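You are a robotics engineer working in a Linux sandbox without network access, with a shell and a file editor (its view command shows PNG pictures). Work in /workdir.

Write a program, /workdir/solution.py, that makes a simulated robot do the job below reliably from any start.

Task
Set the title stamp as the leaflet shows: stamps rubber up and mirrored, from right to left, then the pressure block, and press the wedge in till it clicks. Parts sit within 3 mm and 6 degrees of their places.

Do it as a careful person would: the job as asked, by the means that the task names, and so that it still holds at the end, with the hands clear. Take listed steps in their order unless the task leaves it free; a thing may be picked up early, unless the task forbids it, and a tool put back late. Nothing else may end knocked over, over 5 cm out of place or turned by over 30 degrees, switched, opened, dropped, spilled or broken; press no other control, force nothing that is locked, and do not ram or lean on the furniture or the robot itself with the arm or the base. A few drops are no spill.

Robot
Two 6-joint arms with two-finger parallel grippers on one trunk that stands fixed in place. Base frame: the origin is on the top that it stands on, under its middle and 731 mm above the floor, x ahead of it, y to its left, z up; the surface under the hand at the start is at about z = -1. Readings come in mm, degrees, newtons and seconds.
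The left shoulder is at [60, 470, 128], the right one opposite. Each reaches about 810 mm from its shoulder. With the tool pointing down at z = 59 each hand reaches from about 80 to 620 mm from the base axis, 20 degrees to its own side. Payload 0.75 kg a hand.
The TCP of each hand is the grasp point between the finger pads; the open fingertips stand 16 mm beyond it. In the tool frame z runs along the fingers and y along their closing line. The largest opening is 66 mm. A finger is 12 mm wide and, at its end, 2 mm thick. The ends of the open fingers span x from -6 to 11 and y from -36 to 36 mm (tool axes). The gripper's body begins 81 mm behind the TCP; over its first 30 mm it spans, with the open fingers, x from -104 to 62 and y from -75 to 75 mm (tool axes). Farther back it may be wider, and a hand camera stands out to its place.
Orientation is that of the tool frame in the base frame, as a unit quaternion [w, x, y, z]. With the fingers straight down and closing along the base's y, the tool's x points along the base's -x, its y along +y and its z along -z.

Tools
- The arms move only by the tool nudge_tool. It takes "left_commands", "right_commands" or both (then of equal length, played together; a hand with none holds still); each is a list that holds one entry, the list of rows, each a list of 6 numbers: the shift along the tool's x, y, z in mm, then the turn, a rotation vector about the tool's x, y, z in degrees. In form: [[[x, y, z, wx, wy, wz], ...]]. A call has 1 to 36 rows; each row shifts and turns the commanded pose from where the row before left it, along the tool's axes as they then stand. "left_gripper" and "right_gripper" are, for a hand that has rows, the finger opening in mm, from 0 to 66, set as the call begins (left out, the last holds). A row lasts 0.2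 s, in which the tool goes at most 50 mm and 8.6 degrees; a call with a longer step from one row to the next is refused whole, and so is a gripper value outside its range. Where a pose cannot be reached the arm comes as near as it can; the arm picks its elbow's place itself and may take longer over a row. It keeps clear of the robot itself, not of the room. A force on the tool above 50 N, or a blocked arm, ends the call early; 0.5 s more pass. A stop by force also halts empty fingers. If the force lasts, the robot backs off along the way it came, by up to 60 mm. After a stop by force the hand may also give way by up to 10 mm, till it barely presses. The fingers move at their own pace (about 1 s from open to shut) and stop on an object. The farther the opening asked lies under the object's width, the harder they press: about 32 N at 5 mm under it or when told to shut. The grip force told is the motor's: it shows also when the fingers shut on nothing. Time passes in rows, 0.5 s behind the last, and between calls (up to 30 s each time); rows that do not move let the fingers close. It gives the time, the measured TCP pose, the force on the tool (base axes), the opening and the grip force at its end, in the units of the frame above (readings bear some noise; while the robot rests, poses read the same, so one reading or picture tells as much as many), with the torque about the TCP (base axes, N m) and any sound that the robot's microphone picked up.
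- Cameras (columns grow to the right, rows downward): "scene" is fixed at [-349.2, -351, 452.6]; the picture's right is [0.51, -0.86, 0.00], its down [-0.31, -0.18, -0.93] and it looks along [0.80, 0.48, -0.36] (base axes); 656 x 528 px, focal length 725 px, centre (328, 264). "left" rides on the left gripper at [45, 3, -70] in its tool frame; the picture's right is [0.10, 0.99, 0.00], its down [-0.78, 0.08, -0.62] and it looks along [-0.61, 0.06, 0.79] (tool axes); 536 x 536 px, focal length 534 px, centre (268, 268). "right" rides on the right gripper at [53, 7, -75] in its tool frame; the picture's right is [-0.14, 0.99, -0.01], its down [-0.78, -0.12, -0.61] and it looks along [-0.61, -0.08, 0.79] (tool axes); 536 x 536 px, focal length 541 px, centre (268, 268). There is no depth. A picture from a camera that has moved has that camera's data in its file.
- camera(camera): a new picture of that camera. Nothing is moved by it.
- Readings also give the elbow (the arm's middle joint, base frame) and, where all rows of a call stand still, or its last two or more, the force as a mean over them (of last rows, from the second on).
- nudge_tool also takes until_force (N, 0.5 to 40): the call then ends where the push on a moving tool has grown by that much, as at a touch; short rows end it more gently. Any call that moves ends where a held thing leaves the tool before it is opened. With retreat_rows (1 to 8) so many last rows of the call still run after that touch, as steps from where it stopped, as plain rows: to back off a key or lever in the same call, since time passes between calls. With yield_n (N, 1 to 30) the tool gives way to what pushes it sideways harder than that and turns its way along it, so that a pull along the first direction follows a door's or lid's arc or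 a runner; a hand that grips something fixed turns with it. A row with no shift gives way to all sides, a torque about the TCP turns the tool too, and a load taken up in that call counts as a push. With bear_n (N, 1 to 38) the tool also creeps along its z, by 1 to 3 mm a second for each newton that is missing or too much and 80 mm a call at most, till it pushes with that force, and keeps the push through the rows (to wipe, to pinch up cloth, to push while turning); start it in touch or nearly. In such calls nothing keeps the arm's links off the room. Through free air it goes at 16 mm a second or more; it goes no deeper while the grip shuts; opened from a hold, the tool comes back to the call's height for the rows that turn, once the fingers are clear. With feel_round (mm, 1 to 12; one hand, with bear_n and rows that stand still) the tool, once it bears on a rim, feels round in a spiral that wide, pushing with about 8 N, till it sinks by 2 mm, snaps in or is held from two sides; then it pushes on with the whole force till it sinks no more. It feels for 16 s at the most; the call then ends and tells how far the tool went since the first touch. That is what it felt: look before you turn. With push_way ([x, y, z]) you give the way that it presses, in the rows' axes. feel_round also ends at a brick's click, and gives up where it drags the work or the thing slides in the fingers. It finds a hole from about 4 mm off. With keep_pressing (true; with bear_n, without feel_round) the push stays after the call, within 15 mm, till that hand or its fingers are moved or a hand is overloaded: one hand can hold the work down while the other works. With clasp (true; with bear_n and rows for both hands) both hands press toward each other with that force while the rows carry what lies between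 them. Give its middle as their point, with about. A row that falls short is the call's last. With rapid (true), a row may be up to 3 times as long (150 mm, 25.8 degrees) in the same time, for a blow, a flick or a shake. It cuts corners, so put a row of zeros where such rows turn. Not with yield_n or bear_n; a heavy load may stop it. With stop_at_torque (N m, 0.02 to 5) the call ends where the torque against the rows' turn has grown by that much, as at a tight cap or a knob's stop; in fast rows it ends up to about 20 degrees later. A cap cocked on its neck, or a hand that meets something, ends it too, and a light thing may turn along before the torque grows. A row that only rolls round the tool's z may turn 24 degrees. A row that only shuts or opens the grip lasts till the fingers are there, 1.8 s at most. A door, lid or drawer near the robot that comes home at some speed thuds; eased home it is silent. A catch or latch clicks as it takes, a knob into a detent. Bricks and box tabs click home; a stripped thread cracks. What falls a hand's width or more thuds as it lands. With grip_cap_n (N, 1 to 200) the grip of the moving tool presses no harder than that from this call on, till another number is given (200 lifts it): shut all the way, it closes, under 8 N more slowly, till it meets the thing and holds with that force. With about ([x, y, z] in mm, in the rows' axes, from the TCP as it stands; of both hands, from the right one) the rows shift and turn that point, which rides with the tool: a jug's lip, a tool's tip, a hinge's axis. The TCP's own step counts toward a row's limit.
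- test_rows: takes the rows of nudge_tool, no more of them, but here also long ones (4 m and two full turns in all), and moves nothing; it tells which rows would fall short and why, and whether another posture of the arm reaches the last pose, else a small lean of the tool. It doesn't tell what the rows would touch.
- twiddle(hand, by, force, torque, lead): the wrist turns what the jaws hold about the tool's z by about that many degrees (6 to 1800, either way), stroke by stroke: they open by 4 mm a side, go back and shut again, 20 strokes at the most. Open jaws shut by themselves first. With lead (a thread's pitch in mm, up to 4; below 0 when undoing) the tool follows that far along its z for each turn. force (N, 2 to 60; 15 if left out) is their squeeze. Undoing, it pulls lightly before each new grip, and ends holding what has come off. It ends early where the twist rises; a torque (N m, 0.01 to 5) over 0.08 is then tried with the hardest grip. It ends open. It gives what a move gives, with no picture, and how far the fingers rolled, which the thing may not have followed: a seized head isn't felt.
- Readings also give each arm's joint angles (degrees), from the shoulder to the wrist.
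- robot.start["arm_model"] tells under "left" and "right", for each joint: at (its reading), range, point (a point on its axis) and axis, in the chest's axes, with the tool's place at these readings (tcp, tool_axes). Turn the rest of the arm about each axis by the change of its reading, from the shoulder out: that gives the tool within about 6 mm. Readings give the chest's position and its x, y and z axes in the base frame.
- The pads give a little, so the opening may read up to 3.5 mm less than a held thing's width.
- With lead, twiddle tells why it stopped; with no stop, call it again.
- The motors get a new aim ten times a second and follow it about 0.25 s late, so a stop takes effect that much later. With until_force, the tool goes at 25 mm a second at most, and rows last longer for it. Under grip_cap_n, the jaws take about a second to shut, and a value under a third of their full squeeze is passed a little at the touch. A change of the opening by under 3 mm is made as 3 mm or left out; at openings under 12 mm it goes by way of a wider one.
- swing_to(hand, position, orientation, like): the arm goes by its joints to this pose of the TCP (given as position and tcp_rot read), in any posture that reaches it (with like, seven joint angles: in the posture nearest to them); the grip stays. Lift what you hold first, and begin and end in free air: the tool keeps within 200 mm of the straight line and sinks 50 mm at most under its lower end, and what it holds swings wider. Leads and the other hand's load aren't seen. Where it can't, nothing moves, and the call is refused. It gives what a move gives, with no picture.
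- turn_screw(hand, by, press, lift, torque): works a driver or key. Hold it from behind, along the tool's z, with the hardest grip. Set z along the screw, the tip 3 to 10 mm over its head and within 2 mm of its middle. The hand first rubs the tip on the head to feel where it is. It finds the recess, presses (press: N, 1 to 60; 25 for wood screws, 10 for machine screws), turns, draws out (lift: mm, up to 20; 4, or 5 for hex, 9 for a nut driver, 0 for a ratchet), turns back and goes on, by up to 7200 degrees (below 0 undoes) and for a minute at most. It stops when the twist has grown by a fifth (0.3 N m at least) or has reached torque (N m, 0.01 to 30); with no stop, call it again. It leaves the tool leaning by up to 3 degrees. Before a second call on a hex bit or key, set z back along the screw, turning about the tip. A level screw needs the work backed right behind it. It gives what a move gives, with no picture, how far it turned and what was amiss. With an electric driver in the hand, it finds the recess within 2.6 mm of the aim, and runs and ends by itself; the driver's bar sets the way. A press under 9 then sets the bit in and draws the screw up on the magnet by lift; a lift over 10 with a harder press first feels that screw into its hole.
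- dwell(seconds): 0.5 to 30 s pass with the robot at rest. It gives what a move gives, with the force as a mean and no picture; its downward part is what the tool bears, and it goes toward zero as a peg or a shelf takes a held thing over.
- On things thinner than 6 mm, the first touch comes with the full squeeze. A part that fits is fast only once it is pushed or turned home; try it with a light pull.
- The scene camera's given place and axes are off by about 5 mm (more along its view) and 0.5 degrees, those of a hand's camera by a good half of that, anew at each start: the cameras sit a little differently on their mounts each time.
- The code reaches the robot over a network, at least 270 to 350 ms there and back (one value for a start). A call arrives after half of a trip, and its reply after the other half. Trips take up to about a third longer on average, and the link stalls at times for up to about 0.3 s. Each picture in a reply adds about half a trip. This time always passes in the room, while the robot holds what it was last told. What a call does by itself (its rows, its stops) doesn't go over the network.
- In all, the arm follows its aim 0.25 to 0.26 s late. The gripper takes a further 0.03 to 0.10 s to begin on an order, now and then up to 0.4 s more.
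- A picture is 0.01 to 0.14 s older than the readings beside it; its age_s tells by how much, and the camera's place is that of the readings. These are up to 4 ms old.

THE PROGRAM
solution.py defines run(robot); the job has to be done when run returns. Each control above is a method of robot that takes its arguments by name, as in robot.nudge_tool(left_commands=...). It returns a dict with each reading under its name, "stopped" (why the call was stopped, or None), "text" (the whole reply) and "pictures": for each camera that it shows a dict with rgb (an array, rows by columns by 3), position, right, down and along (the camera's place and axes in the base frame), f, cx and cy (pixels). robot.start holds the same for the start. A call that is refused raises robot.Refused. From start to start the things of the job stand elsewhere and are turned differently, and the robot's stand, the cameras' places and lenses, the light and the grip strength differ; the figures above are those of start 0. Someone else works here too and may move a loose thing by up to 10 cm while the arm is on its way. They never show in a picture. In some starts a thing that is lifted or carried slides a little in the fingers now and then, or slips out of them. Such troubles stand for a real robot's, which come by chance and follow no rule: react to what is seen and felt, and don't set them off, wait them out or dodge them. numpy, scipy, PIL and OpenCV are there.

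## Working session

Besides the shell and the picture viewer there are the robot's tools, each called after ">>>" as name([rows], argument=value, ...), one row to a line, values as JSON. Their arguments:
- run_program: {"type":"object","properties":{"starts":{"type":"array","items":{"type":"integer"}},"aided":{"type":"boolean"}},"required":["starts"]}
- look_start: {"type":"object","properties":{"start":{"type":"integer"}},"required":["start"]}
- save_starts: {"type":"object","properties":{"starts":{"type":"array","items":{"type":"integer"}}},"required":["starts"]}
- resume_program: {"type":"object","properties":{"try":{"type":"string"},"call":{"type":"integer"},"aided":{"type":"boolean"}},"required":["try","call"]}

Start 0 reads:
time: 0.0
left_position: [301.5, 184.9, 275.4]
left_tcp_rot: [-0.005, 0.002, 1.0, 0.006]
left_contact_force: [1.1, -0.1, -0.2]
left_ft_torque: [-0.02, -0.04, 0.03]
left_finger_gap: 65.9
left_finger_force: 0.1
left_joint angles: [49.8, 4.2, 0.0, 75.8, 0.0, 101.0, 49.5]
left_elbow: [112.9, 408.2, 423.1]
right_position: [341.4, -88.4, 229.8]
right_tcp_rot: [-0.004, 0.0, 1.0, -0.006]
right_contact_force: [0.1, 1.1, -0.4]
right_ft_torque: [-0.02, -0.01, -0.01]
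right_finger_gap: 65.9
right_finger_force: 0.1
right_joint angles: [53.6, 25.4, 0.0, 53.8, 0.0, 101.7, 53.5]
right_elbow: [168.0, -323.1, 373.1]
chest position: [0.0, 0.1, 128.0]
chest axes: [[1.0, -0.0002, 0.0], [0.0002, 1.0, 0.0], [0.0, 0.0, 1.0]]
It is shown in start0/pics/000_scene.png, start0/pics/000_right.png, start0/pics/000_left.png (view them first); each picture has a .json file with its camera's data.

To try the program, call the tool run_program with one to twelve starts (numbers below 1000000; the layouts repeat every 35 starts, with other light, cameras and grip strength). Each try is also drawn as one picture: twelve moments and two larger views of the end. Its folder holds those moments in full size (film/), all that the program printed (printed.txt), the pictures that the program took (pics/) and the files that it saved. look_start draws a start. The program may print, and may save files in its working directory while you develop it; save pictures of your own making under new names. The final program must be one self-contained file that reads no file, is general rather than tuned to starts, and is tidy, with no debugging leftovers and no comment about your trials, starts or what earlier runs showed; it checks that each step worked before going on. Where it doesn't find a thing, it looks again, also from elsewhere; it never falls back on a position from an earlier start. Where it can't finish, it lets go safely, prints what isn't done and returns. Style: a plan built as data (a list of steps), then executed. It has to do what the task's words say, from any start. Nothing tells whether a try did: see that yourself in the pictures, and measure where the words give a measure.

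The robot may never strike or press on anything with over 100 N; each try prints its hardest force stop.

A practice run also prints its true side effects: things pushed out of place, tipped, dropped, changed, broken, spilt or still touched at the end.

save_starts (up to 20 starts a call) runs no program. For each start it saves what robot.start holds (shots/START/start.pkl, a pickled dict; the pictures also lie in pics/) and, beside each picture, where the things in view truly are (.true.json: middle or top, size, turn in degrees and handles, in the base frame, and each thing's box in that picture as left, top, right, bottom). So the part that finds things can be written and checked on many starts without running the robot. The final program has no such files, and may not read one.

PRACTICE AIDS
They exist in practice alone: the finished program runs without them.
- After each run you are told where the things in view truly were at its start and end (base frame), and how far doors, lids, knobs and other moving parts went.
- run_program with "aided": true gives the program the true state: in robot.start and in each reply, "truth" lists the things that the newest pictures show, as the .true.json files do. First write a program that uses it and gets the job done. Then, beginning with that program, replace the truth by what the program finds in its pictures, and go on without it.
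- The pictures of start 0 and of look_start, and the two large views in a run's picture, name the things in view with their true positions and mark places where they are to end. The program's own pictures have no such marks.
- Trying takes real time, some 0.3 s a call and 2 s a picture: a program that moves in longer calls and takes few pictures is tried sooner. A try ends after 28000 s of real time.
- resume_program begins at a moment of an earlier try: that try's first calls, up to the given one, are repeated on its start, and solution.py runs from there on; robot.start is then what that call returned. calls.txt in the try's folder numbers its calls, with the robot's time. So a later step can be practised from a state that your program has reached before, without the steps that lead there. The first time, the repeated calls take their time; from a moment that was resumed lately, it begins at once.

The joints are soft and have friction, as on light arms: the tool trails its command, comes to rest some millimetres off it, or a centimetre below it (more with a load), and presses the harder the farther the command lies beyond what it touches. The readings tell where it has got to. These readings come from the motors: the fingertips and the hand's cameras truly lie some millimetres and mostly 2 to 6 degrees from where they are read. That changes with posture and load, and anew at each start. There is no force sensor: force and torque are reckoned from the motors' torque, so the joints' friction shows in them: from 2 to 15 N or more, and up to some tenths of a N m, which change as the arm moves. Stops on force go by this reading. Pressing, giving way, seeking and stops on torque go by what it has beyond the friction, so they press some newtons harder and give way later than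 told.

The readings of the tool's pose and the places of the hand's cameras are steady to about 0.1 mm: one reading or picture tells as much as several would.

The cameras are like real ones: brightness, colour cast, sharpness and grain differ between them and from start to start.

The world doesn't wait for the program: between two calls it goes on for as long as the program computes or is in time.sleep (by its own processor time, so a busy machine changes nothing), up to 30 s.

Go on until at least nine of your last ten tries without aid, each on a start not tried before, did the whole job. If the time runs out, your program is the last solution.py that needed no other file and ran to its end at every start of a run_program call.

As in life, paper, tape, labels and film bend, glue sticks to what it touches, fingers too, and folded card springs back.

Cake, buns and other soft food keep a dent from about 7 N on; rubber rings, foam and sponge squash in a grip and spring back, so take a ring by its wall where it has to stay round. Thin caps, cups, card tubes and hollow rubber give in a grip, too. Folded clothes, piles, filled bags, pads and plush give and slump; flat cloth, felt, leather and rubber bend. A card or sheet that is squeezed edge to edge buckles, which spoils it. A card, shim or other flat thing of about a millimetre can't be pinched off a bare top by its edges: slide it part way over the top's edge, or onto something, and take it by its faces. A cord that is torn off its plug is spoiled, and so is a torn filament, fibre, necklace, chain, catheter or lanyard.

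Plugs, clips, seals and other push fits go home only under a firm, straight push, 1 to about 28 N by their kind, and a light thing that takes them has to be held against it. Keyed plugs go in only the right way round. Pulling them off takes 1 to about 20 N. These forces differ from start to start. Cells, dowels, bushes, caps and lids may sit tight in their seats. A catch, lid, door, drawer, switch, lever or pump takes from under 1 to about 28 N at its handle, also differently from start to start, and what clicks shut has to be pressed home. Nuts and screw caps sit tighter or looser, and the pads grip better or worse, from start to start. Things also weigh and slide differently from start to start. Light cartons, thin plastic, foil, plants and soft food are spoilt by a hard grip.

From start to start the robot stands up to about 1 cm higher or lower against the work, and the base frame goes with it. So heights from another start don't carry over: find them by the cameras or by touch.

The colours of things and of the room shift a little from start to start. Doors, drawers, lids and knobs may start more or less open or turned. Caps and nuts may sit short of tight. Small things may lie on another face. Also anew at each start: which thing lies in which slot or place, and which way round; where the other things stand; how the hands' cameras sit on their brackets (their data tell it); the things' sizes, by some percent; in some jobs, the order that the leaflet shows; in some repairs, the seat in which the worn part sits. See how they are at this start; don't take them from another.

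```bash
cd /workdir; ls -laR . | head -50; cat start0/pics/*.json; nproc; free -g; python3 -c "import cv2,scipy,numpy;print(cv2.__version__,scipy.__version__,numpy.__version__)"; pip list 2>/dev/null
```

```text
.:
total 16
drwxr-xr-x  4 agent agent 4096 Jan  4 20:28 .
drwxr-xr-x 22 root  root  4096 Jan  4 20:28 ..
drwxr-xr-x  2 agent agent 4096 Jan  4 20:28 pics
drwxr-xr-x  3 agent agent 4096 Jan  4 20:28 start0

./pics:
total 8
drwxr-xr-x 2 agent agent 4096 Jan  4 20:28 .
drwxr-xr-x 4 agent agent 4096 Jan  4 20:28 ..

./start0:
total 12
drwxr-xr-x 3 agent agent 4096 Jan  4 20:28 .
drwxr-xr-x 4 agent agent 4096 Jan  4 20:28 ..
drwxr-xr-x 2 agent agent 4096 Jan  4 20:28 pics

./start0/pics:
total 1112
drwxr-xr-x 2 agent agent   4096 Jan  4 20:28 .
drwxr-xr-x 3 agent agent   4096 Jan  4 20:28 ..
-rw-r--r-- 1 agent agent    195 Jan  1  1970 000_left.json
-rw-r--r-- 1 agent agent 326841 Jan  1  1970 000_left.png
-rw-r--r-- 1 agent agent    196 Jan  1  1970 000_right.json
-rw-r--r-- 1 agent agent 318885 Jan  1  1970 000_right.png
-rw-r--r-- 1 agent agent    197 Jan  1  1970 000_scene.json
-rw-r--r-- 1 agent agent 467849 Jan  1  1970 000_scene.png
{"position": [256.0, 186.4, 346.6], "right": [-0.0971, 0.9952, 0.0164], "down": [0.7906, 0.0671, 0.6087], "along": [0.6046, 0.0721, -0.7933], "f": 534.2, "cx": 268.0, "cy": 268.0, "age_s": 0.047}{"position": [288.8, -82.0, 304.3], "right": [0.1445, 0.9895, -0.0006], "down": [0.7876, -0.1147, 0.6054], "along": [0.599, -0.0881, -0.7959], "f": 541.1, "cx": 268.0, "cy": 268.0, "age_s": 0.038}{"position": [-349.2, -351.0, 452.6], "right": [0.5105, -0.8599, 0.0], "down": [-0.3106, -0.1844, -0.9325], "along": [0.8018, 0.4761, -0.3613], "f": 725.3, "cx": 328.0, "cy": 264.0, "age_s": 0.066}2
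               total        used        free      shared  buff/cache   available
Mem:               3           0           3           0           0           3
Swap:              0           0           0
4.12.0 1.16.1 2.3.5
```

View /workdir/start0/pics/000_scene.png

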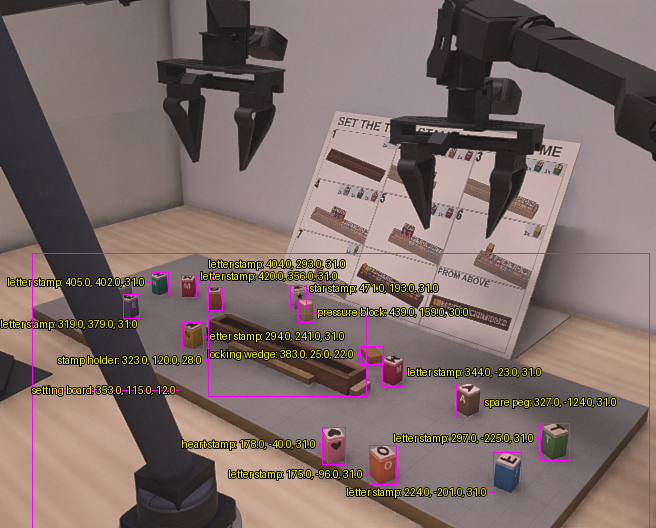

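View /workdir/start0/pics/000_right.png

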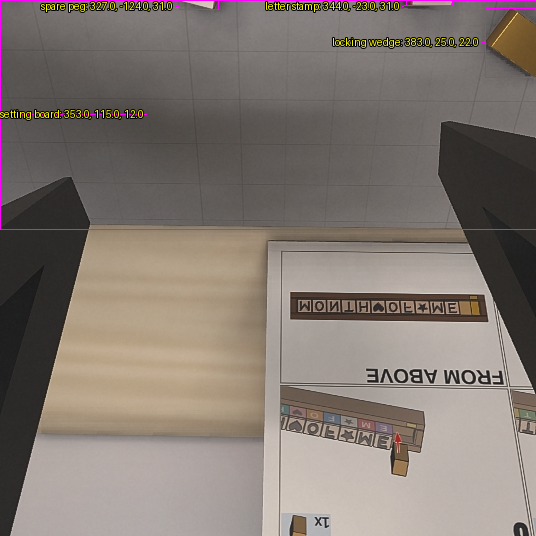

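View /workdir/start0/pics/000_left.png

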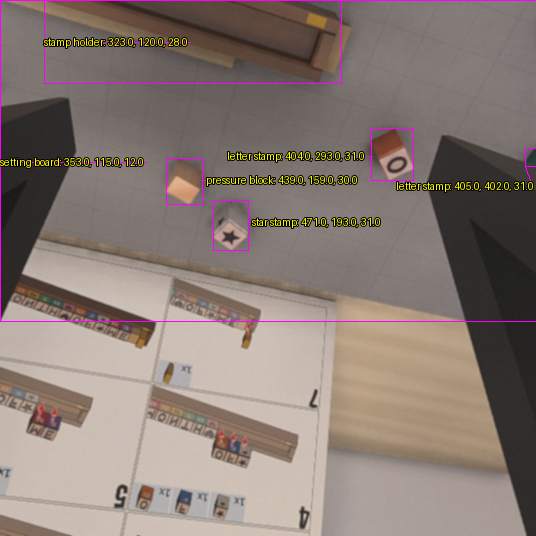

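>>> save_starts(starts=[0,1,2,3,4,5,6,7,8,9,10,11,12,13,14,15,16,17,18,19])

```text
shots/0: start.pkl, pics/000_scene.true.json, pics/000_right.true.json, pics/000_left.true.json
shots/1: start.pkl, pics/000_scene.true.json, pics/000_right.true.json, pics/000_left.true.json
shots/2: start.pkl, pics/000_scene.true.json, pics/000_right.true.json, pics/000_left.true.json
shots/3: start.pkl, pics/000_scene.true.json, pics/000_right.true.json, pics/000_left.true.json
shots/4: start.pkl, pics/000_scene.true.json, pics/000_right.true.json, pics/000_left.true.json
shots/5: start.pkl, pics/000_scene.true.json, pics/000_right.true.json, pics/000_left.true.json
shots/6: start.pkl, pics/000_scene.true.json, pics/000_right.true.json, pics/000_left.true.json
shots/7: start.pkl, pics/000_scene.true.json, pics/000_right.true.json, pics/000_left.true.json
shots/8: start.pkl, pics/000_scene.true.json, pics/000_right.true.json, pics/000_left.true.json
shots/9: start.pkl, pics/000_scene.true.json, pics/000_right.true.json, pics/000_left.true.json
shots/10: start.pkl, pics/000_scene.true.json, pics/000_right.true.json, pics/000_left.true.json
shots/11: start.pkl, pics/000_scene.true.json, pics/000_right.true.json, pics/000_left.true.json
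shots/12: start.pkl, pics/000_scene.true.json, pics/000_right.true.json, pics/000_left.true.json
shots/13: start.pkl, pics/000_scene.true.json, pics/000_right.true.json, pics/000_left.true.json
shots/14: start.pkl, pics/000_scene.true.json, pics/000_right.true.json, pics/000_left.true.json
shots/15: start.pkl, pics/000_scene.true.json, pics/000_right.true.json, pics/000_left.true.json
shots/16: start.pkl, pics/000_scene.true.json, pics/000_right.true.json, pics/000_left.true.json
shots/17: start.pkl, pics/000_scene.true.json, pics/000_right.true.json, pics/000_left.true.json
shots/18: start.pkl, pics/000_scene.true.json, pics/000_right.true.json, pics/000_left.true.json
shots/19: start.pkl, pics/000_scene.true.json, pics/000_right.true.json, pics/000_left.true.json
```

>>> look_start(start=1)

```text
time: 0.0
left_position: [339.9, 242.1, 222.6]
left_tcp_rot: [-0.006, 0.002, 1.0, 0.005]
left_contact_force: [0.0, -0.2, 0.4]
left_ft_torque: [0.02, -0.01, -0.02]
left_finger_gap: 66.0
left_finger_force: 0.0
left_joint angles: [39.1, 0.9, 0.0, 90.0, 0.0, 90.1, 38.9]
left_elbow: [109.9, 428.9, 427.2]
right_position: [336.2, -105.9, 222.3]
right_tcp_rot: [-0.004, -0.003, 1.0, -0.005]
right_contact_force: [0.3, 0.1, -0.7]
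right_ft_torque: [-0.01, 0.0, 0.01]
right_finger_gap: 66.0
right_finger_force: 0.1
right_joint angles: [52.8, 20.6, 0.0, 62.8, 0.1, 97.3, 52.4]
right_elbow: [157.9, -341.0, 387.9]
chest position: [0.0, -0.1, 127.9]
chest axes: [[1.0, 0.0, 0.0], [0.0, 1.0, 0.0], [0.0, 0.0, 1.0]]
pictures: runs/002_start1/pics/000_scene.png, runs/002_start1/pics/000_right.png, runs/002_start1/pics/000_left.png
```

```bash
cd /workdir; ls shots/0 shots/0/pics; cat shots/0/pics/000_scene.true.json; echo; python3 -c "
import pickle
d=pickle.load(open('shots/0/start.pkl','rb'))
for k,v in d.items():
    if k!='pictures': print(k,repr(v))
print({k:{a:(b.shape if hasattr(b,'shape') else b) for a,b in v.items()} for k,v in d['pictures'].items()})
"
```

```text
shots/0:
pics
start.pkl

shots/0/pics:
000_left.json
000_left.png
000_left.true.json
000_right.json
000_right.png
000_right.true.json
000_scene.json
000_scene.png
000_scene.true.json
{"time_s": 0.0, "things": [{"name": "letter stamp", "centre": [420.0, 356.0, 31.0], "size": [18.0, 18.0, 29.0], "yaw": 118.0, "tilt": 0, "foot_top_z": [17.0, 46.0], "box": [181, 275, 196, 297]}, {"name": "letter stamp", "centre": [175.0, -96.0, 31.0], "size": [18.0, 18.0, 29.0], "yaw": 151.0, "tilt": 0, "foot_top_z": [17.0, 46.0], "box": [369, 445, 396, 484]}, {"name": "letter stamp", "centre": [294.0, 241.0, 31.0], "size": [18.0, 18.0, 29.0], "yaw": 87.0, "tilt": 0, "foot_top_z": [17.0, 46.0], "box": [182, 322, 203, 349]}, {"name": "letter stamp", "centre": [297.0, -225.0, 31.0], "size": [18.0, 18.0, 29.0], "yaw": -123.0, "tilt": 0, "foot_top_z": [17.0, 46.0], "box": [540, 423, 569, 460]}, {"name": "letter stamp", "centre": [405.0, 402.0, 31.0], "size": [18.0, 18.0, 29.0], "yaw": 80.0, "tilt": 0, "foot_top_z": [17.0, 46.0], "box": [151, 272, 168, 295]}, {"name":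 "heart stamp", "centre": [178.0, -40.0, 31.0], "size": [18.0, 18.0, 29.0], "yaw": 139.0, "tilt": 0, "foot_top_z": [17.0, 46.0], "box": [322, 427, 345, 464]}, {"name": "letter stamp", "centre": [404.0, 293.0, 31.0], "size": [18.0, 18.0, 29.0], "yaw": -143.0, "tilt": 0, "foot_top_z": [17.0, 46.0], "box": [208, 287, 222, 310]}, {"name": "letter stamp", "centre": [224.0, -201.0, 31.0], "size": [18.0, 18.0, 29.0], "yaw": 174.0, "tilt": 0, "foot_top_z": [17.0, 46.0], "box": [493, 452, 521, 493]}, {"name": "star stamp", "centre": [471.0, 193.0, 31.0], "size": [18.0, 18.0, 29.0], "yaw": 143.0, "tilt": 0, "foot_top_z": [17.0, 46.0], "box": [290, 285, 306, 309]}, {"name": "letter stamp", "centre": [344.0, -23.0, 31.0], "size": [18.0, 18.0, 29.0], "yaw": 170.0, "tilt": 0, "foot_top_z": [17.0, 46.0], "box": [382, 355, 403, 386]}, {"name": "letter stamp", "centre": [319.0, 379.0, 31.0], "size": [18.0, 18.0, 29.0], "yaw": -178.0, "tilt": 0, "foot_top_z": [17.0, 46.0], "box": [123, 294, 139, 318]}, {"name": "pressure block", "centre": [439.0, 159.0, 30.0], "size": [14.0, 18.0, 26.0], "yaw": -28.0, "tilt": 0, "foot_top_z": [17.0, 43.0], "box": [298, 299, 313, 322]}, {"name": "locking wedge", "centre": [383.0, 25.0, 22.0], "size": [10.0, 18.0, 32.0], "yaw": 51.0, "tilt": 90, "foot_top_z": [17.0, 27.0], "box": [360, 346, 383, 364]}, {"name": "spare peg", "centre": [327.0, -124.0, 31.0], "size": [18.0, 18.0, 29.0], "yaw": -113.0, "tilt": 0, "foot_top_z": [17.0, 46.0], "box": [456, 383, 481, 417]}, {"name": "stamp holder", "centre": [323.0, 120.0, 28.0], "size": [239.0, 35.0, 22.0], "yaw": -100.0, "tilt": 0, "foot_top_z": [17.0, 39.0], "box": [208, 313, 366, 396]}, {"name": "setting board", "centre": [353.0, 115.0, 12.0], "size": [780.0, 310.0, 27.0], "yaw": -100.0, "tilt": 0, "foot_top_z":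 [-1.0, 26.0], "box": [32, 253, 649, 528]}]}
stopped None
text 'time: 0.0\nleft_position: [301.5, 184.9, 275.4]\nleft_tcp_rot: [-0.005, 0.002, 1.0, 0.006]\nleft_contact_force: [1.1, -0.1, -0.2]\nleft_ft_torque: [-0.02, -0.04, 0.03]\nleft_finger_gap: 65.9\nleft_finger_force: 0.1\nleft_joint angles: [49.8, 4.2, 0.0, 75.8, 0.0, 101.0, 49.5]\nleft_elbow: [112.9, 408.2, 423.1]\nright_position: [341.4, -88.4, 229.8]\nright_tcp_rot: [-0.004, 0.0, 1.0, -0.006]\nright_contact_force: [0.1, 1.1, -0.4]\nright_ft_torque: [-0.02, -0.01, -0.01]\nright_finger_gap: 65.9\nright_finger_force: 0.1\nright_joint angles: [53.6, 25.4, 0.0, 53.8, 0.0, 101.7, 53.5]\nright_elbow: [168.0, -323.1, 373.1]\nchest position: [0.0, 0.1, 128.0]\nchest axes: [[1.0, -0.0002, 0.0], [0.0002, 1.0, 0.0], [0.0, 0.0, 1.0]]'
time 0.0
left_position [301.5, 184.9, 275.4]
left_tcp_rot [-0.005, 0.002, 1.0, 0.006]
left_contact_force [1.1, -0.1, -0.2]
left_ft_torque [-0.02, -0.04, 0.03]
left_finger_gap 65.9
left_finger_force 0.1
left_joint angles [49.8, 4.2, 0.0, 75.8, 0.0, 101.0, 49.5]
left_elbow [112.9, 408.2, 423.1]
right_position [341.4, -88.4, 229.8]
right_tcp_rot [-0.004, 0.0, 1.0, -0.006]
right_contact_force [0.1, 1.1, -0.4]
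right_ft_torque [-0.02, -0.01, -0.01]
right_finger_gap 65.9
right_finger_force 0.1
right_joint angles [53.6, 25.4, 0.0, 53.8, 0.0, 101.7, 53.5]
right_elbow [168.0, -323.1, 373.1]
chest position [0.0, 0.1, 128.0]
chest axes [[1.0, -0.0002, 0.0], [0.0002, 1.0, 0.0], [0.0, 0.0, 1.0]]
arm_model {'left': {'at': [49.77, 4.2, 0.0, 75.76, 0.0, 100.97, 49.49], 'range': [[-175.0, 175.0], [-104.0, 70.0], [0.0, 0.0], [2.0, 178.0], [-175.0, 175.0], [-105.0, 126.0], [-175.0, 175.0]], 'point': [[60.0, 470.0, -48.0], [60.0, 470.0, 0.0], [60.0, 470.0, 0.0], [112.6, 407.9, 294.9], [239.7, 257.5, 329.7], [303.3, 182.4, 347.2], [302.2, 183.7, 242.5]], 'axis': [[0.0, 0.0, -1.0], [0.7635, 0.6459, 0.0], [0.0, 0.0, 0.0], [0.7635, 0.6459, 0.0], [-0.636, 0.7518, -0.1744], [0.7634, 0.6459, 0.0001], [0.0104, -0.0124, 0.9999]], 'slides': [False, False, False, False, False, False, False], 'tcp': [301.3, 184.8, 147.5], 'tool_axes': [[-0.9999, 0.004, 0.0097], [0.0041, 0.9999, 0.0124], [-0.0096, 0.0124, -0.9999]]}, 'right': {'at': [53.59, 25.43, 0.0, 53.79, 0.02, 101.69, 53.51], 'range': [[-175.0, 175.0], [-104.0, 70.0], [0.0, 0.0], [2.0, 178.0], [-175.0, 175.0], [-105.0, 126.0], [-175.0, 175.0]], 'point': [[60.0, -470.0, -48.0], [60.0, -470.0, 0.0], [60.0, -470.0, 0.0], [168.4, -323.0, 245.4], [285.0, -164.9, 282.8], [343.3, -85.8, 301.5], [342.3, -87.2, 196.8]], 'axis': [[0.0, 0.0, 1.0], [-0.8048, 0.5935, 0.0], [0.0, 0.0, 0.0], [-0.8048, 0.5935, 0.0], [0.583, 0.7906, 0.187], [-0.8049, 0.5935, 0.0003], [-0.0097, -0.0127, -0.9999]], 'slides': [False, False, False, False, False, False, False], 'tcp': [341.4, -88.4, 101.8], 'tool_axes': [[-1.0, -0.0007, 0.0089], [-0.0009, 0.9999, -0.0127], [-0.0089, -0.0127, -0.9999]]}}
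{'scene': {'position': (3,), 'right': (3,), 'down': (3,), 'along': (3,), 'f': 725.3, 'cx': 328.0, 'cy': 264.0, 'age_s': 0.066, 'rgb': (528, 656, 3)}, 'right': {'position': (3,), 'right': (3,), 'down': (3,), 'along': (3,), 'f': 541.1, 'cx': 268.0, 'cy': 268.0, 'age_s': 0.038, 'rgb': (536, 536, 3)}, 'left': {'position': (3,), 'right': (3,), 'down': (3,), 'along': (3,), 'f': 534.2, 'cx': 268.0, 'cy': 268.0, 'age_s': 0.047, 'rgb': (536, 536, 3)}}
```

View /workdir/runs/002_start1/pics/000_scene.png

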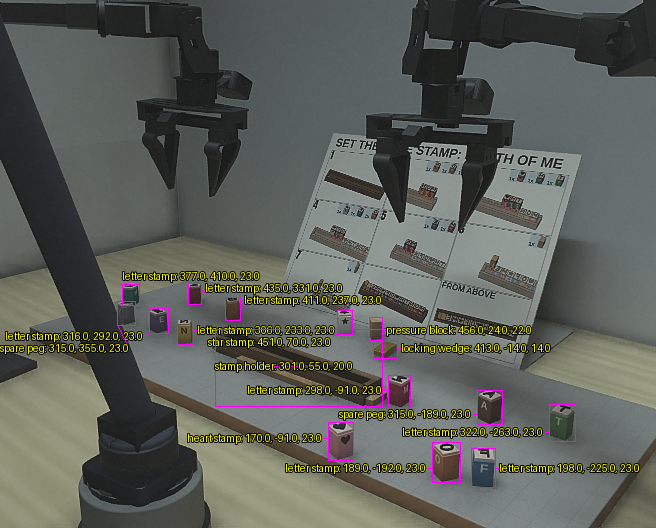

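View /workdir/runs/002_start1/pics/000_left.png

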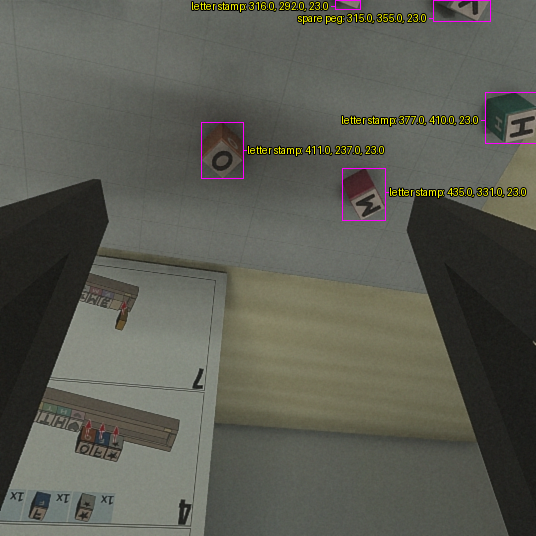

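View /workdir/runs/002_start1/pics/000_right.png

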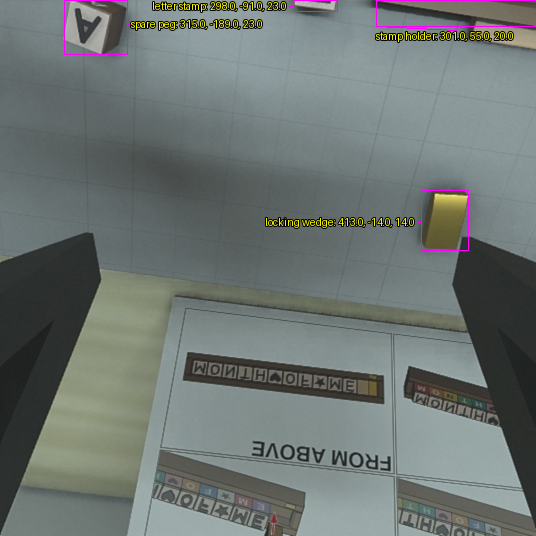

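>>> save_starts(starts=[20,21,22,23,24,25,26,27,28,29,30,31,32,33,34,35,36,37,38,39])

```text
shots/20: start.pkl, pics/000_scene.true.json, pics/000_right.true.json, pics/000_left.true.json
shots/21: start.pkl, pics/000_scene.true.json, pics/000_right.true.json, pics/000_left.true.json
shots/22: start.pkl, pics/000_scene.true.json, pics/000_right.true.json, pics/000_left.true.json
shots/23: start.pkl, pics/000_scene.true.json, pics/000_right.true.json, pics/000_left.true.json
shots/24: start.pkl, pics/000_scene.true.json, pics/000_right.true.json, pics/000_left.true.json
shots/25: start.pkl, pics/000_scene.true.json, pics/000_right.true.json, pics/000_left.true.json
shots/26: start.pkl, pics/000_scene.true.json, pics/000_right.true.json, pics/000_left.true.json
shots/27: start.pkl, pics/000_scene.true.json, pics/000_right.true.json, pics/000_left.true.json
shots/28: start.pkl, pics/000_scene.true.json, pics/000_right.true.json, pics/000_left.true.json
shots/29: start.pkl, pics/000_scene.true.json, pics/000_right.true.json, pics/000_left.true.json
shots/30: start.pkl, pics/000_scene.true.json, pics/000_right.true.json, pics/000_left.true.json
shots/31: start.pkl, pics/000_scene.true.json, pics/000_right.true.json, pics/000_left.true.json
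shots/32: start.pkl, pics/000_scene.true.json, pics/000_right.true.json, pics/000_left.true.json
shots/33: start.pkl, pics/000_scene.true.json, pics/000_right.true.json, pics/000_left.true.json
shots/34: start.pkl, pics/000_scene.true.json, pics/000_right.true.json, pics/000_left.true.json
shots/35: start.pkl, pics/000_scene.true.json, pics/000_right.true.json, pics/000_left.true.json
shots/36: start.pkl, pics/000_scene.true.json, pics/000_right.true.json, pics/000_left.true.json
shots/37: start.pkl, pics/000_scene.true.json, pics/000_right.true.json, pics/000_left.true.json
shots/38: start.pkl, pics/000_scene.true.json, pics/000_right.true.json, pics/000_left.true.json
shots/39: start.pkl, pics/000_scene.true.json, pics/000_right.true.json, pics/000_left.true.json
```

```bash
cd /workdir; mkdir -p view; cat > survey.py <<'E'
import pickle,json,numpy as np,cv2
for s in range(40):
    th={}
    d=pickle.load(open(f'shots/{s}/start.pkl','rb'))
    T=json.load(open(f'shots/{s}/pics/000_scene.true.json'))['things']
    g=lambda n:[t for t in T if t['name']==n]
    h=g('stamp holder')[0]; b=g('setting board')[0]
    st=[t for t in T if t['name'].endswith(' stamp')]
    print(s,'n',len(st),'spare',len(g('spare peg')),'H',h['centre'],h['size'],h['yaw'],'B',b['centre'],b['size'],b['foot_top_z'],'sz',{tuple(t['size']) for t in st},'tilts',{t['tilt'] for t in st})
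    print('     W',[(t['centre'],t['size'],t['yaw'],t['tilt']) for t in g('locking wedge')],'P',[(t['centre'],t['size'],t['yaw'],t['tilt']) for t in g('pressure block')], {t['name'] for t in T}-{'letter stamp','heart stamp','star stamp','pressure block','locking wedge','spare peg','stamp holder','setting board'})
ims=[]
for s in range(40):
    d=pickle.load(open(f'shots/{s}/start.pkl','rb'))
    im=d['pictures']['scene']['rgb'][:,:,::-1].copy()
    cv2.putText(im,str(s),(10,30),0,1,(0,255,255),2)
    ims.append(im)
for k in range(0,36,6):
    cv2.imwrite(f'view/sc{k}.png',np.vstack([np.hstack(ims[k:k+3]),np.hstack(ims[k+3:k+6])]))
E
python3 survey.py
```

```text
0 n 11 spare 1 H [323.0, 120.0, 28.0] [239.0, 35.0, 22.0] -100.0 B [353.0, 115.0, 12.0] [780.0, 310.0, 27.0] [-1.0, 26.0] sz {(18.0, 18.0, 29.0)} tilts {0}
     W [([383.0, 25.0, 22.0], [10.0, 18.0, 32.0], 51.0, 90)] P [([439.0, 159.0, 30.0], [14.0, 18.0, 26.0], -28.0, 0)] set()Traceback (most recent call last):
  File "/workdir/survey.py", line 7, in <module>
    h=g('stamp holder')[0]; b=g('setting board')[0]
                              ~~~~~~~~~~~~~~~~~~^^^
IndexError: list index out of range
```

View /workdir/view/sc0.png

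```text
The path /workdir/view/sc0.png does not exist. Please provide a valid path.
```

```bash
cd /workdir; cat > survey.py <<'E'
import pickle,json,numpy as np,cv2
for s in range(40):
    T={}
    for c in ('scene','left','right'):
        for t in json.load(open(f'shots/{s}/pics/000_{c}.true.json'))['things']:
            T[(t['name'],tuple(t['centre']))]=t
    T=list(T.values())
    g=lambda n:[t for t in T if t['name']==n]
    f=lambda n:[([int(v) for v in t['centre']],[int(v) for v in t['size']],int(t['yaw']),t['tilt']) for t in g(n)]
    st=[t for t in T if t['name'].endswith(' stamp')]
    print(s,'n',len(st),'sp',len(g('spare peg')),'H',f('stamp holder'),'sz',{tuple(t['size']) for t in st},{t['tilt'] for t in st},'W',f('locking wedge'),'P',f('pressure block'), {t['name'] for t in T}-{'letter stamp','heart stamp','star stamp','pressure block','locking wedge','spare peg','stamp holder','setting board'} or '')
ims=[]
for s in range(40):
    d=pickle.load(open(f'shots/{s}/start.pkl','rb'))
    im=d['pictures']['scene']['rgb'][:,:,::-1].copy()
    cv2.putText(im,str(s),(10,30),0,1,(0,255,255),2)
    ims.append(im)
for k in range(0,36,6):
    cv2.imwrite(f'view/sc{k}.png',np.vstack([np.hstack(ims[k:k+3]),np.hstack(ims[k+3:k+6])]))
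E
python3 survey.py
```

```text
0 n 11 sp 1 H [([323, 120, 28], [239, 35, 22], -100, 0)] sz {(18.0, 18.0, 29.0)} {0} W [([383, 25, 22], [10, 18, 32], 51, 90)] P [([439, 159, 30], [14, 18, 26], -28, 0)] 
1 n 11 sp 2 H [([301, 55, 20], [239, 35, 22], -97, 0)] sz {(18.0, 18.0, 29.0)} {0} W [([413, -14, 14], [10, 18, 32], 178, 90)] P [([456, 24, 22], [14, 18, 26], 130, 0)] 
2 n 11 sp 2 H [([289, 75, 21], [239, 35, 22], -91, 0)] sz {(18.0, 18.0, 29.0)} {0} W [([394, -17, 15], [10, 18, 32], -98, 90)] P [([454, 62, 23], [14, 18, 26], 85, 0)] 
3 n 11 sp 1 H [([278, -10, 21], [239, 35, 22], -85, 0)] sz {(18.0, 18.0, 29.0)} {0} W [([422, -59, 15], [10, 18, 32], 163, 90)] P [([375, -8, 23], [14, 18, 26], 151, 0)] 
4 n 11 sp 1 H [([288, -19, 27], [239, 35, 22], -85, 0)] sz {(18.0, 18.0, 29.0)} {0} W [([442, -36, 21], [10, 18, 32], -16, 90)] P [([387, 5, 29], [14, 18, 26], 23, 0)] 
5 n 11 sp 1 H [([220, -6, 20], [239, 35, 22], -78, 0)] sz {(18.0, 18.0, 29.0)} {0} W [([388, -47, 14], [10, 18, 32], 134, 90)] P [([398, 10, 22], [14, 18, 26], 51, 0)] {'title stamp leaflet'}
6 n 11 sp 1 H [([305, 18, 21], [239, 35, 22], -89, 0)] sz {(18.0, 18.0, 29.0)} {0} W [([452, -169, 15], [10, 18, 32], 24, 90)] P [([448, 20, 23], [14, 18, 26], 105, 0)] 
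7 n 11 sp 2 H [([308, -3, 24], [239, 35, 22], -97, 0)] sz {(18.0, 18.0, 29.0)} {0} W [([424, -85, 18], [10, 18, 32], 54, 90)] P [([457, -48, 26], [14, 18, 26], -131, 0)] 
8 n 11 sp 2 H [([300, 123, 26], [239, 35, 22], -98, 0)] sz {(18.0, 18.0, 29.0)} {0} W [([400, 56, 20], [10, 18, 32], -143, 90)] P [([461, 113, 28], [14, 18, 26], -92, 0)] 
9 n 9 sp 2 H [([276, 6, 20], [239, 35, 22], -91, 0)] sz {(18.0, 18.0, 29.0)} {0} W [([403, -47, 14], [10, 18, 32], -112, 90)] P [([426, 26, 22], [14, 18, 26], 151, 0)] {'title stamp leaflet'}
10 n 10 sp 2 H [([293, -106, 26], [239, 35, 22], -88, 0)] sz {(18.0, 18.0, 29.0)} {0} W [([395, -182, 20], [10, 18, 32], 94, 90)] P [([364, -88, 28], [14, 18, 26], 135, 0)] 
11 n 11 sp 1 H [([263, -51, 29], [239, 35, 22], -84, 0)] sz {(18.0, 18.0, 29.0)} {0} W [([379, -158, 23], [10, 18, 32], -46, 90)] P [([401, -52, 31], [14, 18, 26], 57, 0)] 
12 n 11 sp 1 H [([319, -47, 19], [239, 35, 22], -86, 0)] sz {(18.0, 18.0, 29.0)} {0} W [([481, -128, 13], [10, 18, 32], 37, 90)] P [([452, -74, 21], [14, 18, 26], -44, 0)] 
13 n 11 sp 1 H [([265, -28, 19], [239, 35, 22], -78, 0)] sz {(18.0, 18.0, 29.0)} {0} W [([384, -82, 13], [10, 18, 32], -157, 90)] P [([409, -15, 21], [14, 18, 26], 160, 0)] 
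14 n 11 sp 1 H [([304, 26, 24], [239, 35, 22], -87, 0)] sz {(18.0, 18.0, 29.0)} {0, 90} W [([454, -127, 18], [10, 18, 32], -164, 90)] P [([450, -35, 26], [14, 18, 26], -175, 0)] 
15 n 11 sp 2 H [([291, 11, 26], [239, 35, 22], -86, 0)] sz {(18.0, 18.0, 29.0)} {0} W [([390, -51, 31], [10, 18, 32], -41, 0)] P [([382, 57, 28], [14, 18, 26], -69, 0)] 
16 n 11 sp 1 H [([324, 40, 20], [239, 35, 22], -91, 0)] sz {(18.0, 18.0, 29.0)} {0} W [([454, -57, 14], [10, 18, 32], -166, 90)] P [([474, -12, 22], [14, 18, 26], -157, 0)] 
17 n 10 sp 1 H [([246, -39, 21], [239, 35, 22], -78, 0)] sz {(18.0, 18.0, 29.0)} {0} W [([417, -105, 15], [10, 18, 32], -61, 90)] P [([351, -54, 23], [14, 18, 26], -37, 0)] {'title stamp leaflet'}
18 n 11 sp 2 H [([282, -57, 25], [239, 35, 22], -79, 0)] sz {(18.0, 18.0, 29.0)} {0} W [([445, -116, 19], [10, 18, 32], 134, 90)] P [([414, -21, 27], [14, 18, 26], 124, 0)] 
19 n 11 sp 2 H [([321, -49, 29], [239, 35, 22], -85, 0)] sz {(18.0, 18.0, 29.0)} {0} W [([447, -98, 23], [10, 18, 32], 0, 90)] P [([453, -29, 31], [14, 18, 26], -48, 0)] 
20 n 11 sp 1 H [([308, -39, 22], [239, 35, 22], -79, 0)] sz {(18.0, 18.0, 29.0)} {0} W [([476, -109, 16], [10, 18, 32], -161, 90)] P [([456, -9, 24], [14, 18, 26], -112, 0)] 
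21 n 11 sp 1 H [([326, 92, 25], [239, 35, 22], -97, 0)] sz {(18.0, 18.0, 29.0)} {0} W [([450, -8, 19], [10, 18, 32], 176, 90)] P [([413, 29, 27], [14, 18, 26], 130, 0)] 
22 n 10 sp 1 H [([232, -33, 21], [239, 35, 22], -76, 0)] sz {(18.0, 18.0, 29.0)} {0} W [([397, -74, 15], [10, 18, 32], -179, 90)] P [([329, 10, 23], [14, 18, 26], 170, 0)] {'title stamp leaflet'}
23 n 11 sp 1 H [([300, -1, 23], [239, 35, 22], -88, 0)] sz {(18.0, 18.0, 29.0)} {0} W [([428, -41, 17], [10, 18, 32], -60, 90)] P [([461, 15, 25], [14, 18, 26], -164, 0)] 
24 n 11 sp 1 H [([291, -17, 26], [239, 35, 22], -85, 0)] sz {(18.0, 18.0, 29.0)} {0} W [([398, -62, 20], [10, 18, 32], -117, 90)] P [([388, 20, 28], [14, 18, 26], 116, 0)] 
25 n 11 sp 1 H [([313, -4, 25], [239, 35, 22], -97, 0)] sz {(18.0, 18.0, 29.0)} {0} W [([427, -104, 19], [10, 18, 32], 150, 90)] P [([406, 4, 27], [14, 18, 26], -174, 0)] 
26 n 11 sp 1 H [([312, -8, 22], [239, 35, 22], -81, 0)] sz {(18.0, 18.0, 29.0)} {0} W [([428, -127, 16], [10, 18, 32], -175, 90)] P [([428, 32, 24], [14, 18, 26], -26, 0)] 
27 n 11 sp 1 H [([311, 35, 22], [239, 35, 22], -99, 0)] sz {(18.0, 18.0, 29.0)} {0} W [([403, -52, 16], [10, 18, 32], -160, 90)] P [([444, -27, 24], [14, 18, 26], -161, 0)] 
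28 n 11 sp 1 H [([305, 43, 24], [239, 35, 22], -97, 0)] sz {(18.0, 18.0, 29.0)} {0} W [([460, -4, 18], [10, 18, 32], 96, 90)] P [([424, 46, 26], [14, 18, 26], -41, 0)] 
29 n 11 sp 1 H [([312, -9, 19], [239, 35, 22], -81, 0)] sz {(18.0, 18.0, 29.0)} {0} W [([474, -62, 13], [10, 18, 32], 98, 90)] P [([452, 66, 21], [14, 18, 26], 45, 0)] 
30 n 10 sp 2 H [([304, 4, 26], [239, 35, 22], -92, 0)] sz {(18.0, 18.0, 29.0)} {0} W [([427, -58, 20], [10, 18, 32], -98, 90)] P [([462, -6, 28], [14, 18, 26], -47, 0)] 
31 n 11 sp 1 H [([334, -80, 28], [239, 35, 22], -84, 0)] sz {(18.0, 18.0, 29.0)} {0} W [([445, -184, 22], [10, 18, 32], -105, 90)] P [([485, -142, 30], [14, 18, 26], 173, 0)] 
32 n 11 sp 1 H [([336, 82, 27], [239, 35, 22], -95, 0)] sz {(18.0, 18.0, 29.0)} {0} W [([443, -17, 21], [10, 18, 32], -7, 90)] P [([462, 119, 29], [14, 18, 26], -75, 0)] 
33 n 11 sp 1 H [([252, 5, 22], [239, 35, 22], -92, 0)] sz {(18.0, 18.0, 29.0)} {0} W [([347, -44, 16], [10, 18, 32], 94, 90)] P [([325, 43, 24], [14, 18, 26], -17, 0)] 
34 n 11 sp 1 H [([255, -50, 23], [239, 35, 22], -81, 0)] sz {(18.0, 18.0, 29.0)} {0} W [([377, -94, 17], [10, 18, 32], 77, 90)] P [([332, -100, 25], [14, 18, 26], 112, 0)] 
35 n 11 sp 1 H [([323, 120, 28], [239, 35, 22], -100, 0)] sz {(18.0, 18.0, 29.0)} {0} W [([383, 25, 22], [10, 18, 32], 51, 90)] P [([439, 159, 30], [14, 18, 26], -28, 0)] 
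36 n 11 sp 1 H [([301, 55, 20], [239, 35, 22], -97, 0)] sz {(18.0, 18.0, 29.0)} {0} W [([413, -14, 14], [10, 18, 32], 178, 90)] P [([456, 24, 22], [14, 18, 26], 130, 0)] 
37 n 11 sp 1 H [([289, 75, 21], [239, 35, 22], -91, 0)] sz {(18.0, 18.0, 29.0)} {0} W [([394, -16, 15], [10, 18, 32], -98, 90)] P [([453, 62, 23], [14, 18, 26], 85, 0)] 
38 n 11 sp 1 H [([278, -10, 21], [239, 35, 22], -85, 0)] sz {(18.0, 18.0, 29.0)} {0} W [([422, -59, 15], [10, 18, 32], 163, 90)] P [([375, -8, 23], [14, 18, 26], 151, 0)] 
39 n 11 sp 1 H [([288, -19, 27], [239, 35, 22], -85, 0)] sz {(18.0, 18.0, 29.0)} {0} W [([442, -36, 21], [10, 18, 32], -16, 90)] P [([387, 5, 29], [14, 18, 26], 23, 0)] 
```

View /workdir/view/sc12.png

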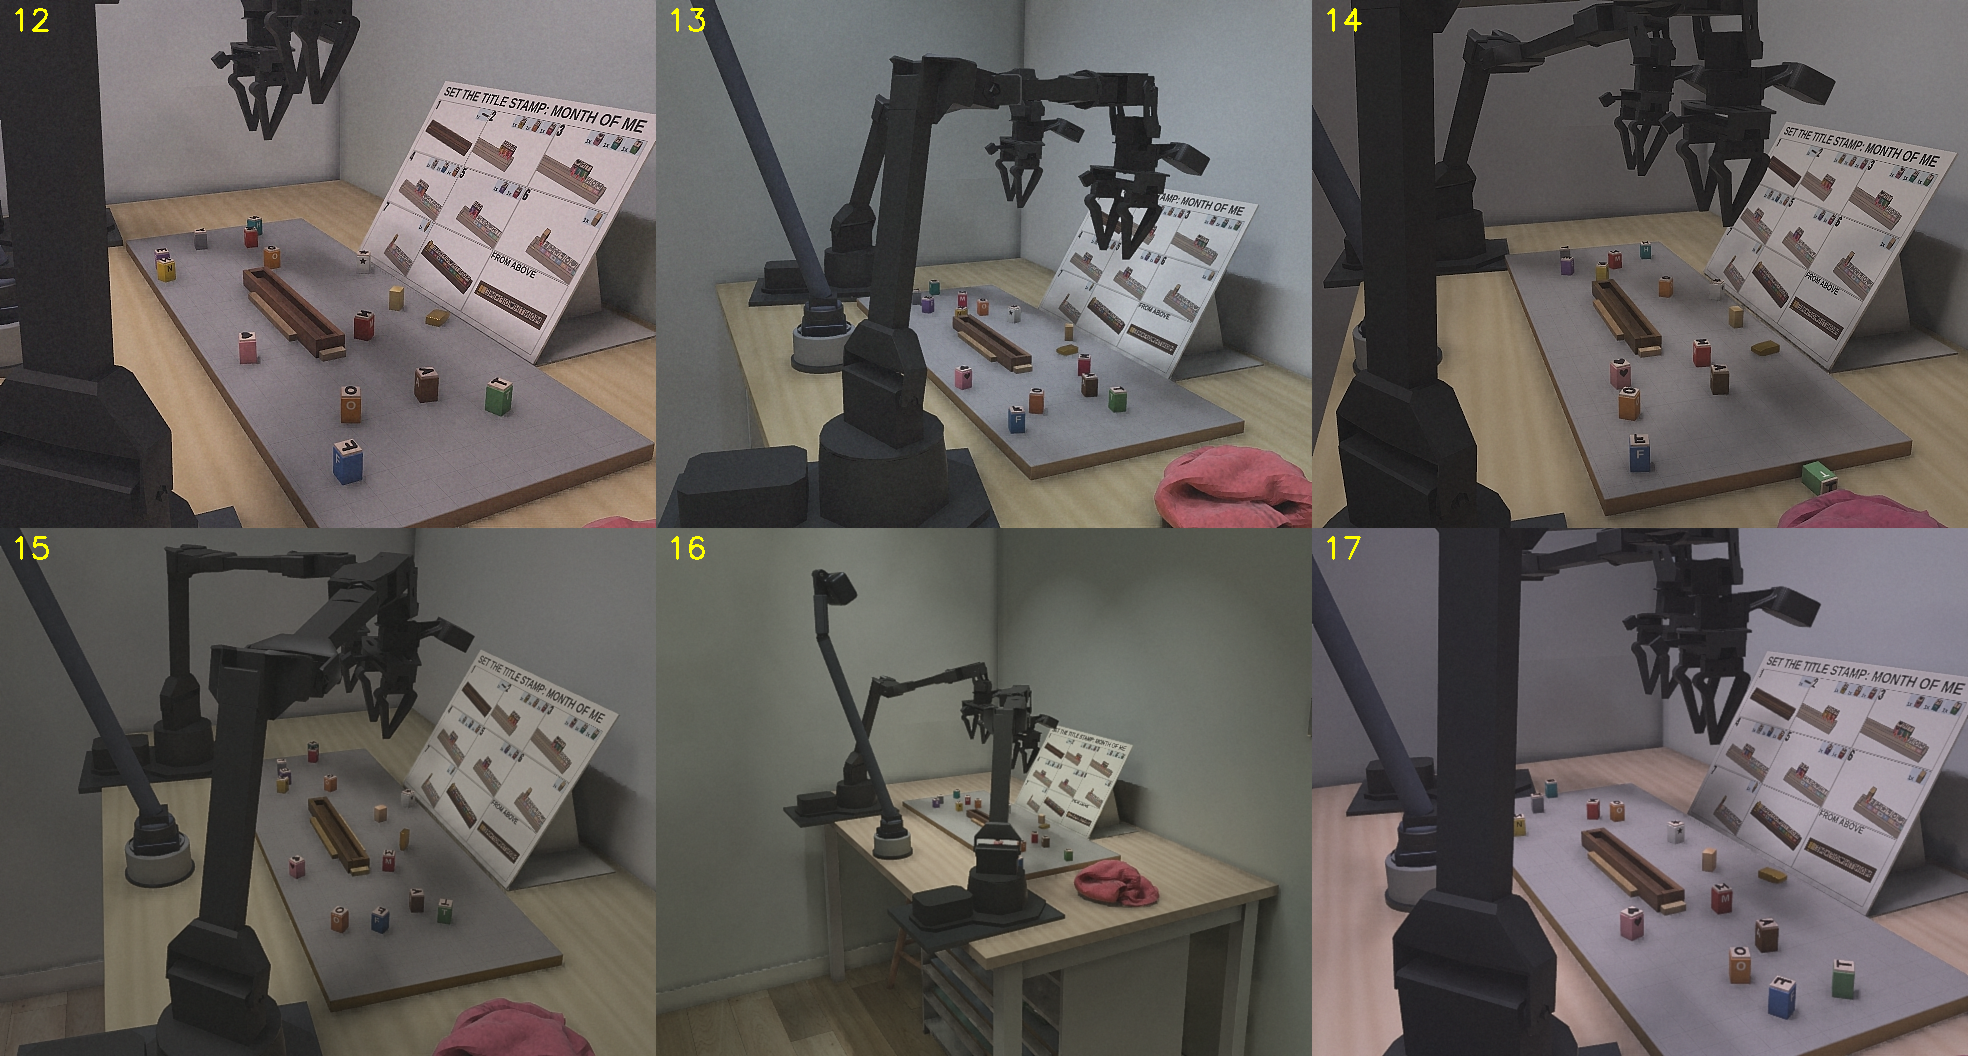

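```bash
cd /workdir; cat > survey2.py <<'E'
import pickle,json,numpy as np,cv2
im=np.full((800,1200,3),255,np.uint8); im2=np.full((600,1200,3),255,np.uint8)
mins=[]
for s in range(40):
    T={}
    for c in ('scene','left','right'):
        for t in json.load(open(f'shots/{s}/pics/000_{c}.true.json'))['things']:
            T[(t['name'],tuple(t['centre']))]=t
    T=list(T.values())
    h=[t for t in T if t['name']=='stamp holder'][0]
    a=np.radians(h['yaw']);R=np.array([[np.cos(a),np.sin(a)],[-np.sin(a),np.cos(a)]])
    P=[]
    for t in T:
        if t['name'] in('setting board','title stamp leaflet'):
            if s<10: print(s,t, R@(np.array(t['centre'][:2])-h['centre'][:2]))
            continue
        if t['tilt'] and 'wedge' not in t['name']: print('LYING',s,t)
        if t['name']=='stamp holder': continue
        P.append(t['centre'][:2])
        col={'pressure block':(0,160,255),'locking wedge':(0,0,255),'spare peg':(0,0,0)}.get(t['name'],(255,0,0))
        x,y=t['centre'][:2]
        cv2.circle(im,(int(600-y),int(700-x)),3,col,-1)
        u,v=R@(np.array([x,y])-h['centre'][:2])
        cv2.circle(im2,(int(600+u*1.4),int(350-v*1.4)),3,col,-1)
    P=np.array(P);D=np.linalg.norm(P[:,None]-P[None],axis=2)+1e3*np.eye(len(P));mins.append(int(D.min()))
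print(mins)
for y in(470,-470): cv2.circle(im,(600-y,640),8,(0,128,0),-1); cv2.circle(im,(600-y,640),620,(0,128,0),1)
cv2.rectangle(im2,(600-167,350-24),(600+167,350+24),(0,0,0))
cv2.imwrite('view/lay.png',np.vstack([im[130:720],im2[50:550]]))
E
python3 survey2.py
```

```text
0 {'name': 'setting board', 'centre': [353.0, 115.0, 12.0], 'size': [780.0, 310.0, 27.0], 'yaw': -100.0, 'tilt': 0, 'foot_top_z': [-1.0, 26.0], 'box': [0, 0, 536, 229]} [-0.28540656 30.41247348]
3 {'name': 'setting board', 'centre': [308.0, -7.0, 5.0], 'size': [780.0, 310.0, 27.0], 'yaw': -85.0, 'tilt': 0, 'foot_top_z': [-8.0, 19.0], 'box': [0, 0, 536, 275]} [-0.37391181 30.14730817]
4 {'name': 'setting board', 'centre': [318.0, -16.0, 12.0], 'size': [780.0, 310.0, 27.0], 'yaw': -85.0, 'tilt': 0, 'foot_top_z': [-2.0, 25.0], 'box': [0, 0, 536, 238]} [-0.37391181 30.14730817]
5 {'name': 'title stamp leaflet', 'centre': [514.0, 64.0, 124.0], 'size': [420.0, 193.0, 265.0], 'yaw': -78.0, 'tilt': 0, 'foot_top_z': [-9.0, 257.0], 'box': [313, 224, 536, 536]} [ -7.34429495 302.12921297]
6 {'name': 'setting board', 'centre': [335.0, 19.0, 6.0], 'size': [780.0, 310.0, 27.0], 'yaw': -89.0, 'tilt': 0, 'foot_top_z': [-8.0, 19.0], 'box': [0, 0, 536, 364]} [-0.4762755  30.01288326]
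9 {'name': 'setting board', 'centre': [306.0, 6.0, 5.0], 'size': [780.0, 310.0, 27.0], 'yaw': -91.0, 'tilt': 0, 'foot_top_z': [-9.0, 18.0], 'box': [0, 0, 536, 247]} [-0.52357219 29.99543085]
9 {'name': 'title stamp leaflet', 'centre': [575.0, 3.0, 124.0], 'size': [420.0, 193.0, 265.0], 'yaw': -91.0, 'tilt': 0, 'foot_top_z': [-9.0, 257.0], 'box': [236, 231, 536, 536]} [ -2.21872644 299.00681807]
LYING 14 {'name': 'letter stamp', 'centre': [398.0, -378.0, 4.0], 'size': [18.0, 18.0, 29.0], 'yaw': 11.0, 'tilt': 90, 'foot_top_z': [-5.0, 13.0], 'box': [0, 131, 12, 170]}
[46, 34, 51, 69, 35, 41, 35, 49, 39, 41, 35, 46, 43, 58, 70, 35, 45, 39, 50, 40, 56, 43, 50, 40, 45, 39, 34, 46, 40, 36, 49, 50, 36, 55, 42, 46, 34, 63, 69, 35]
```

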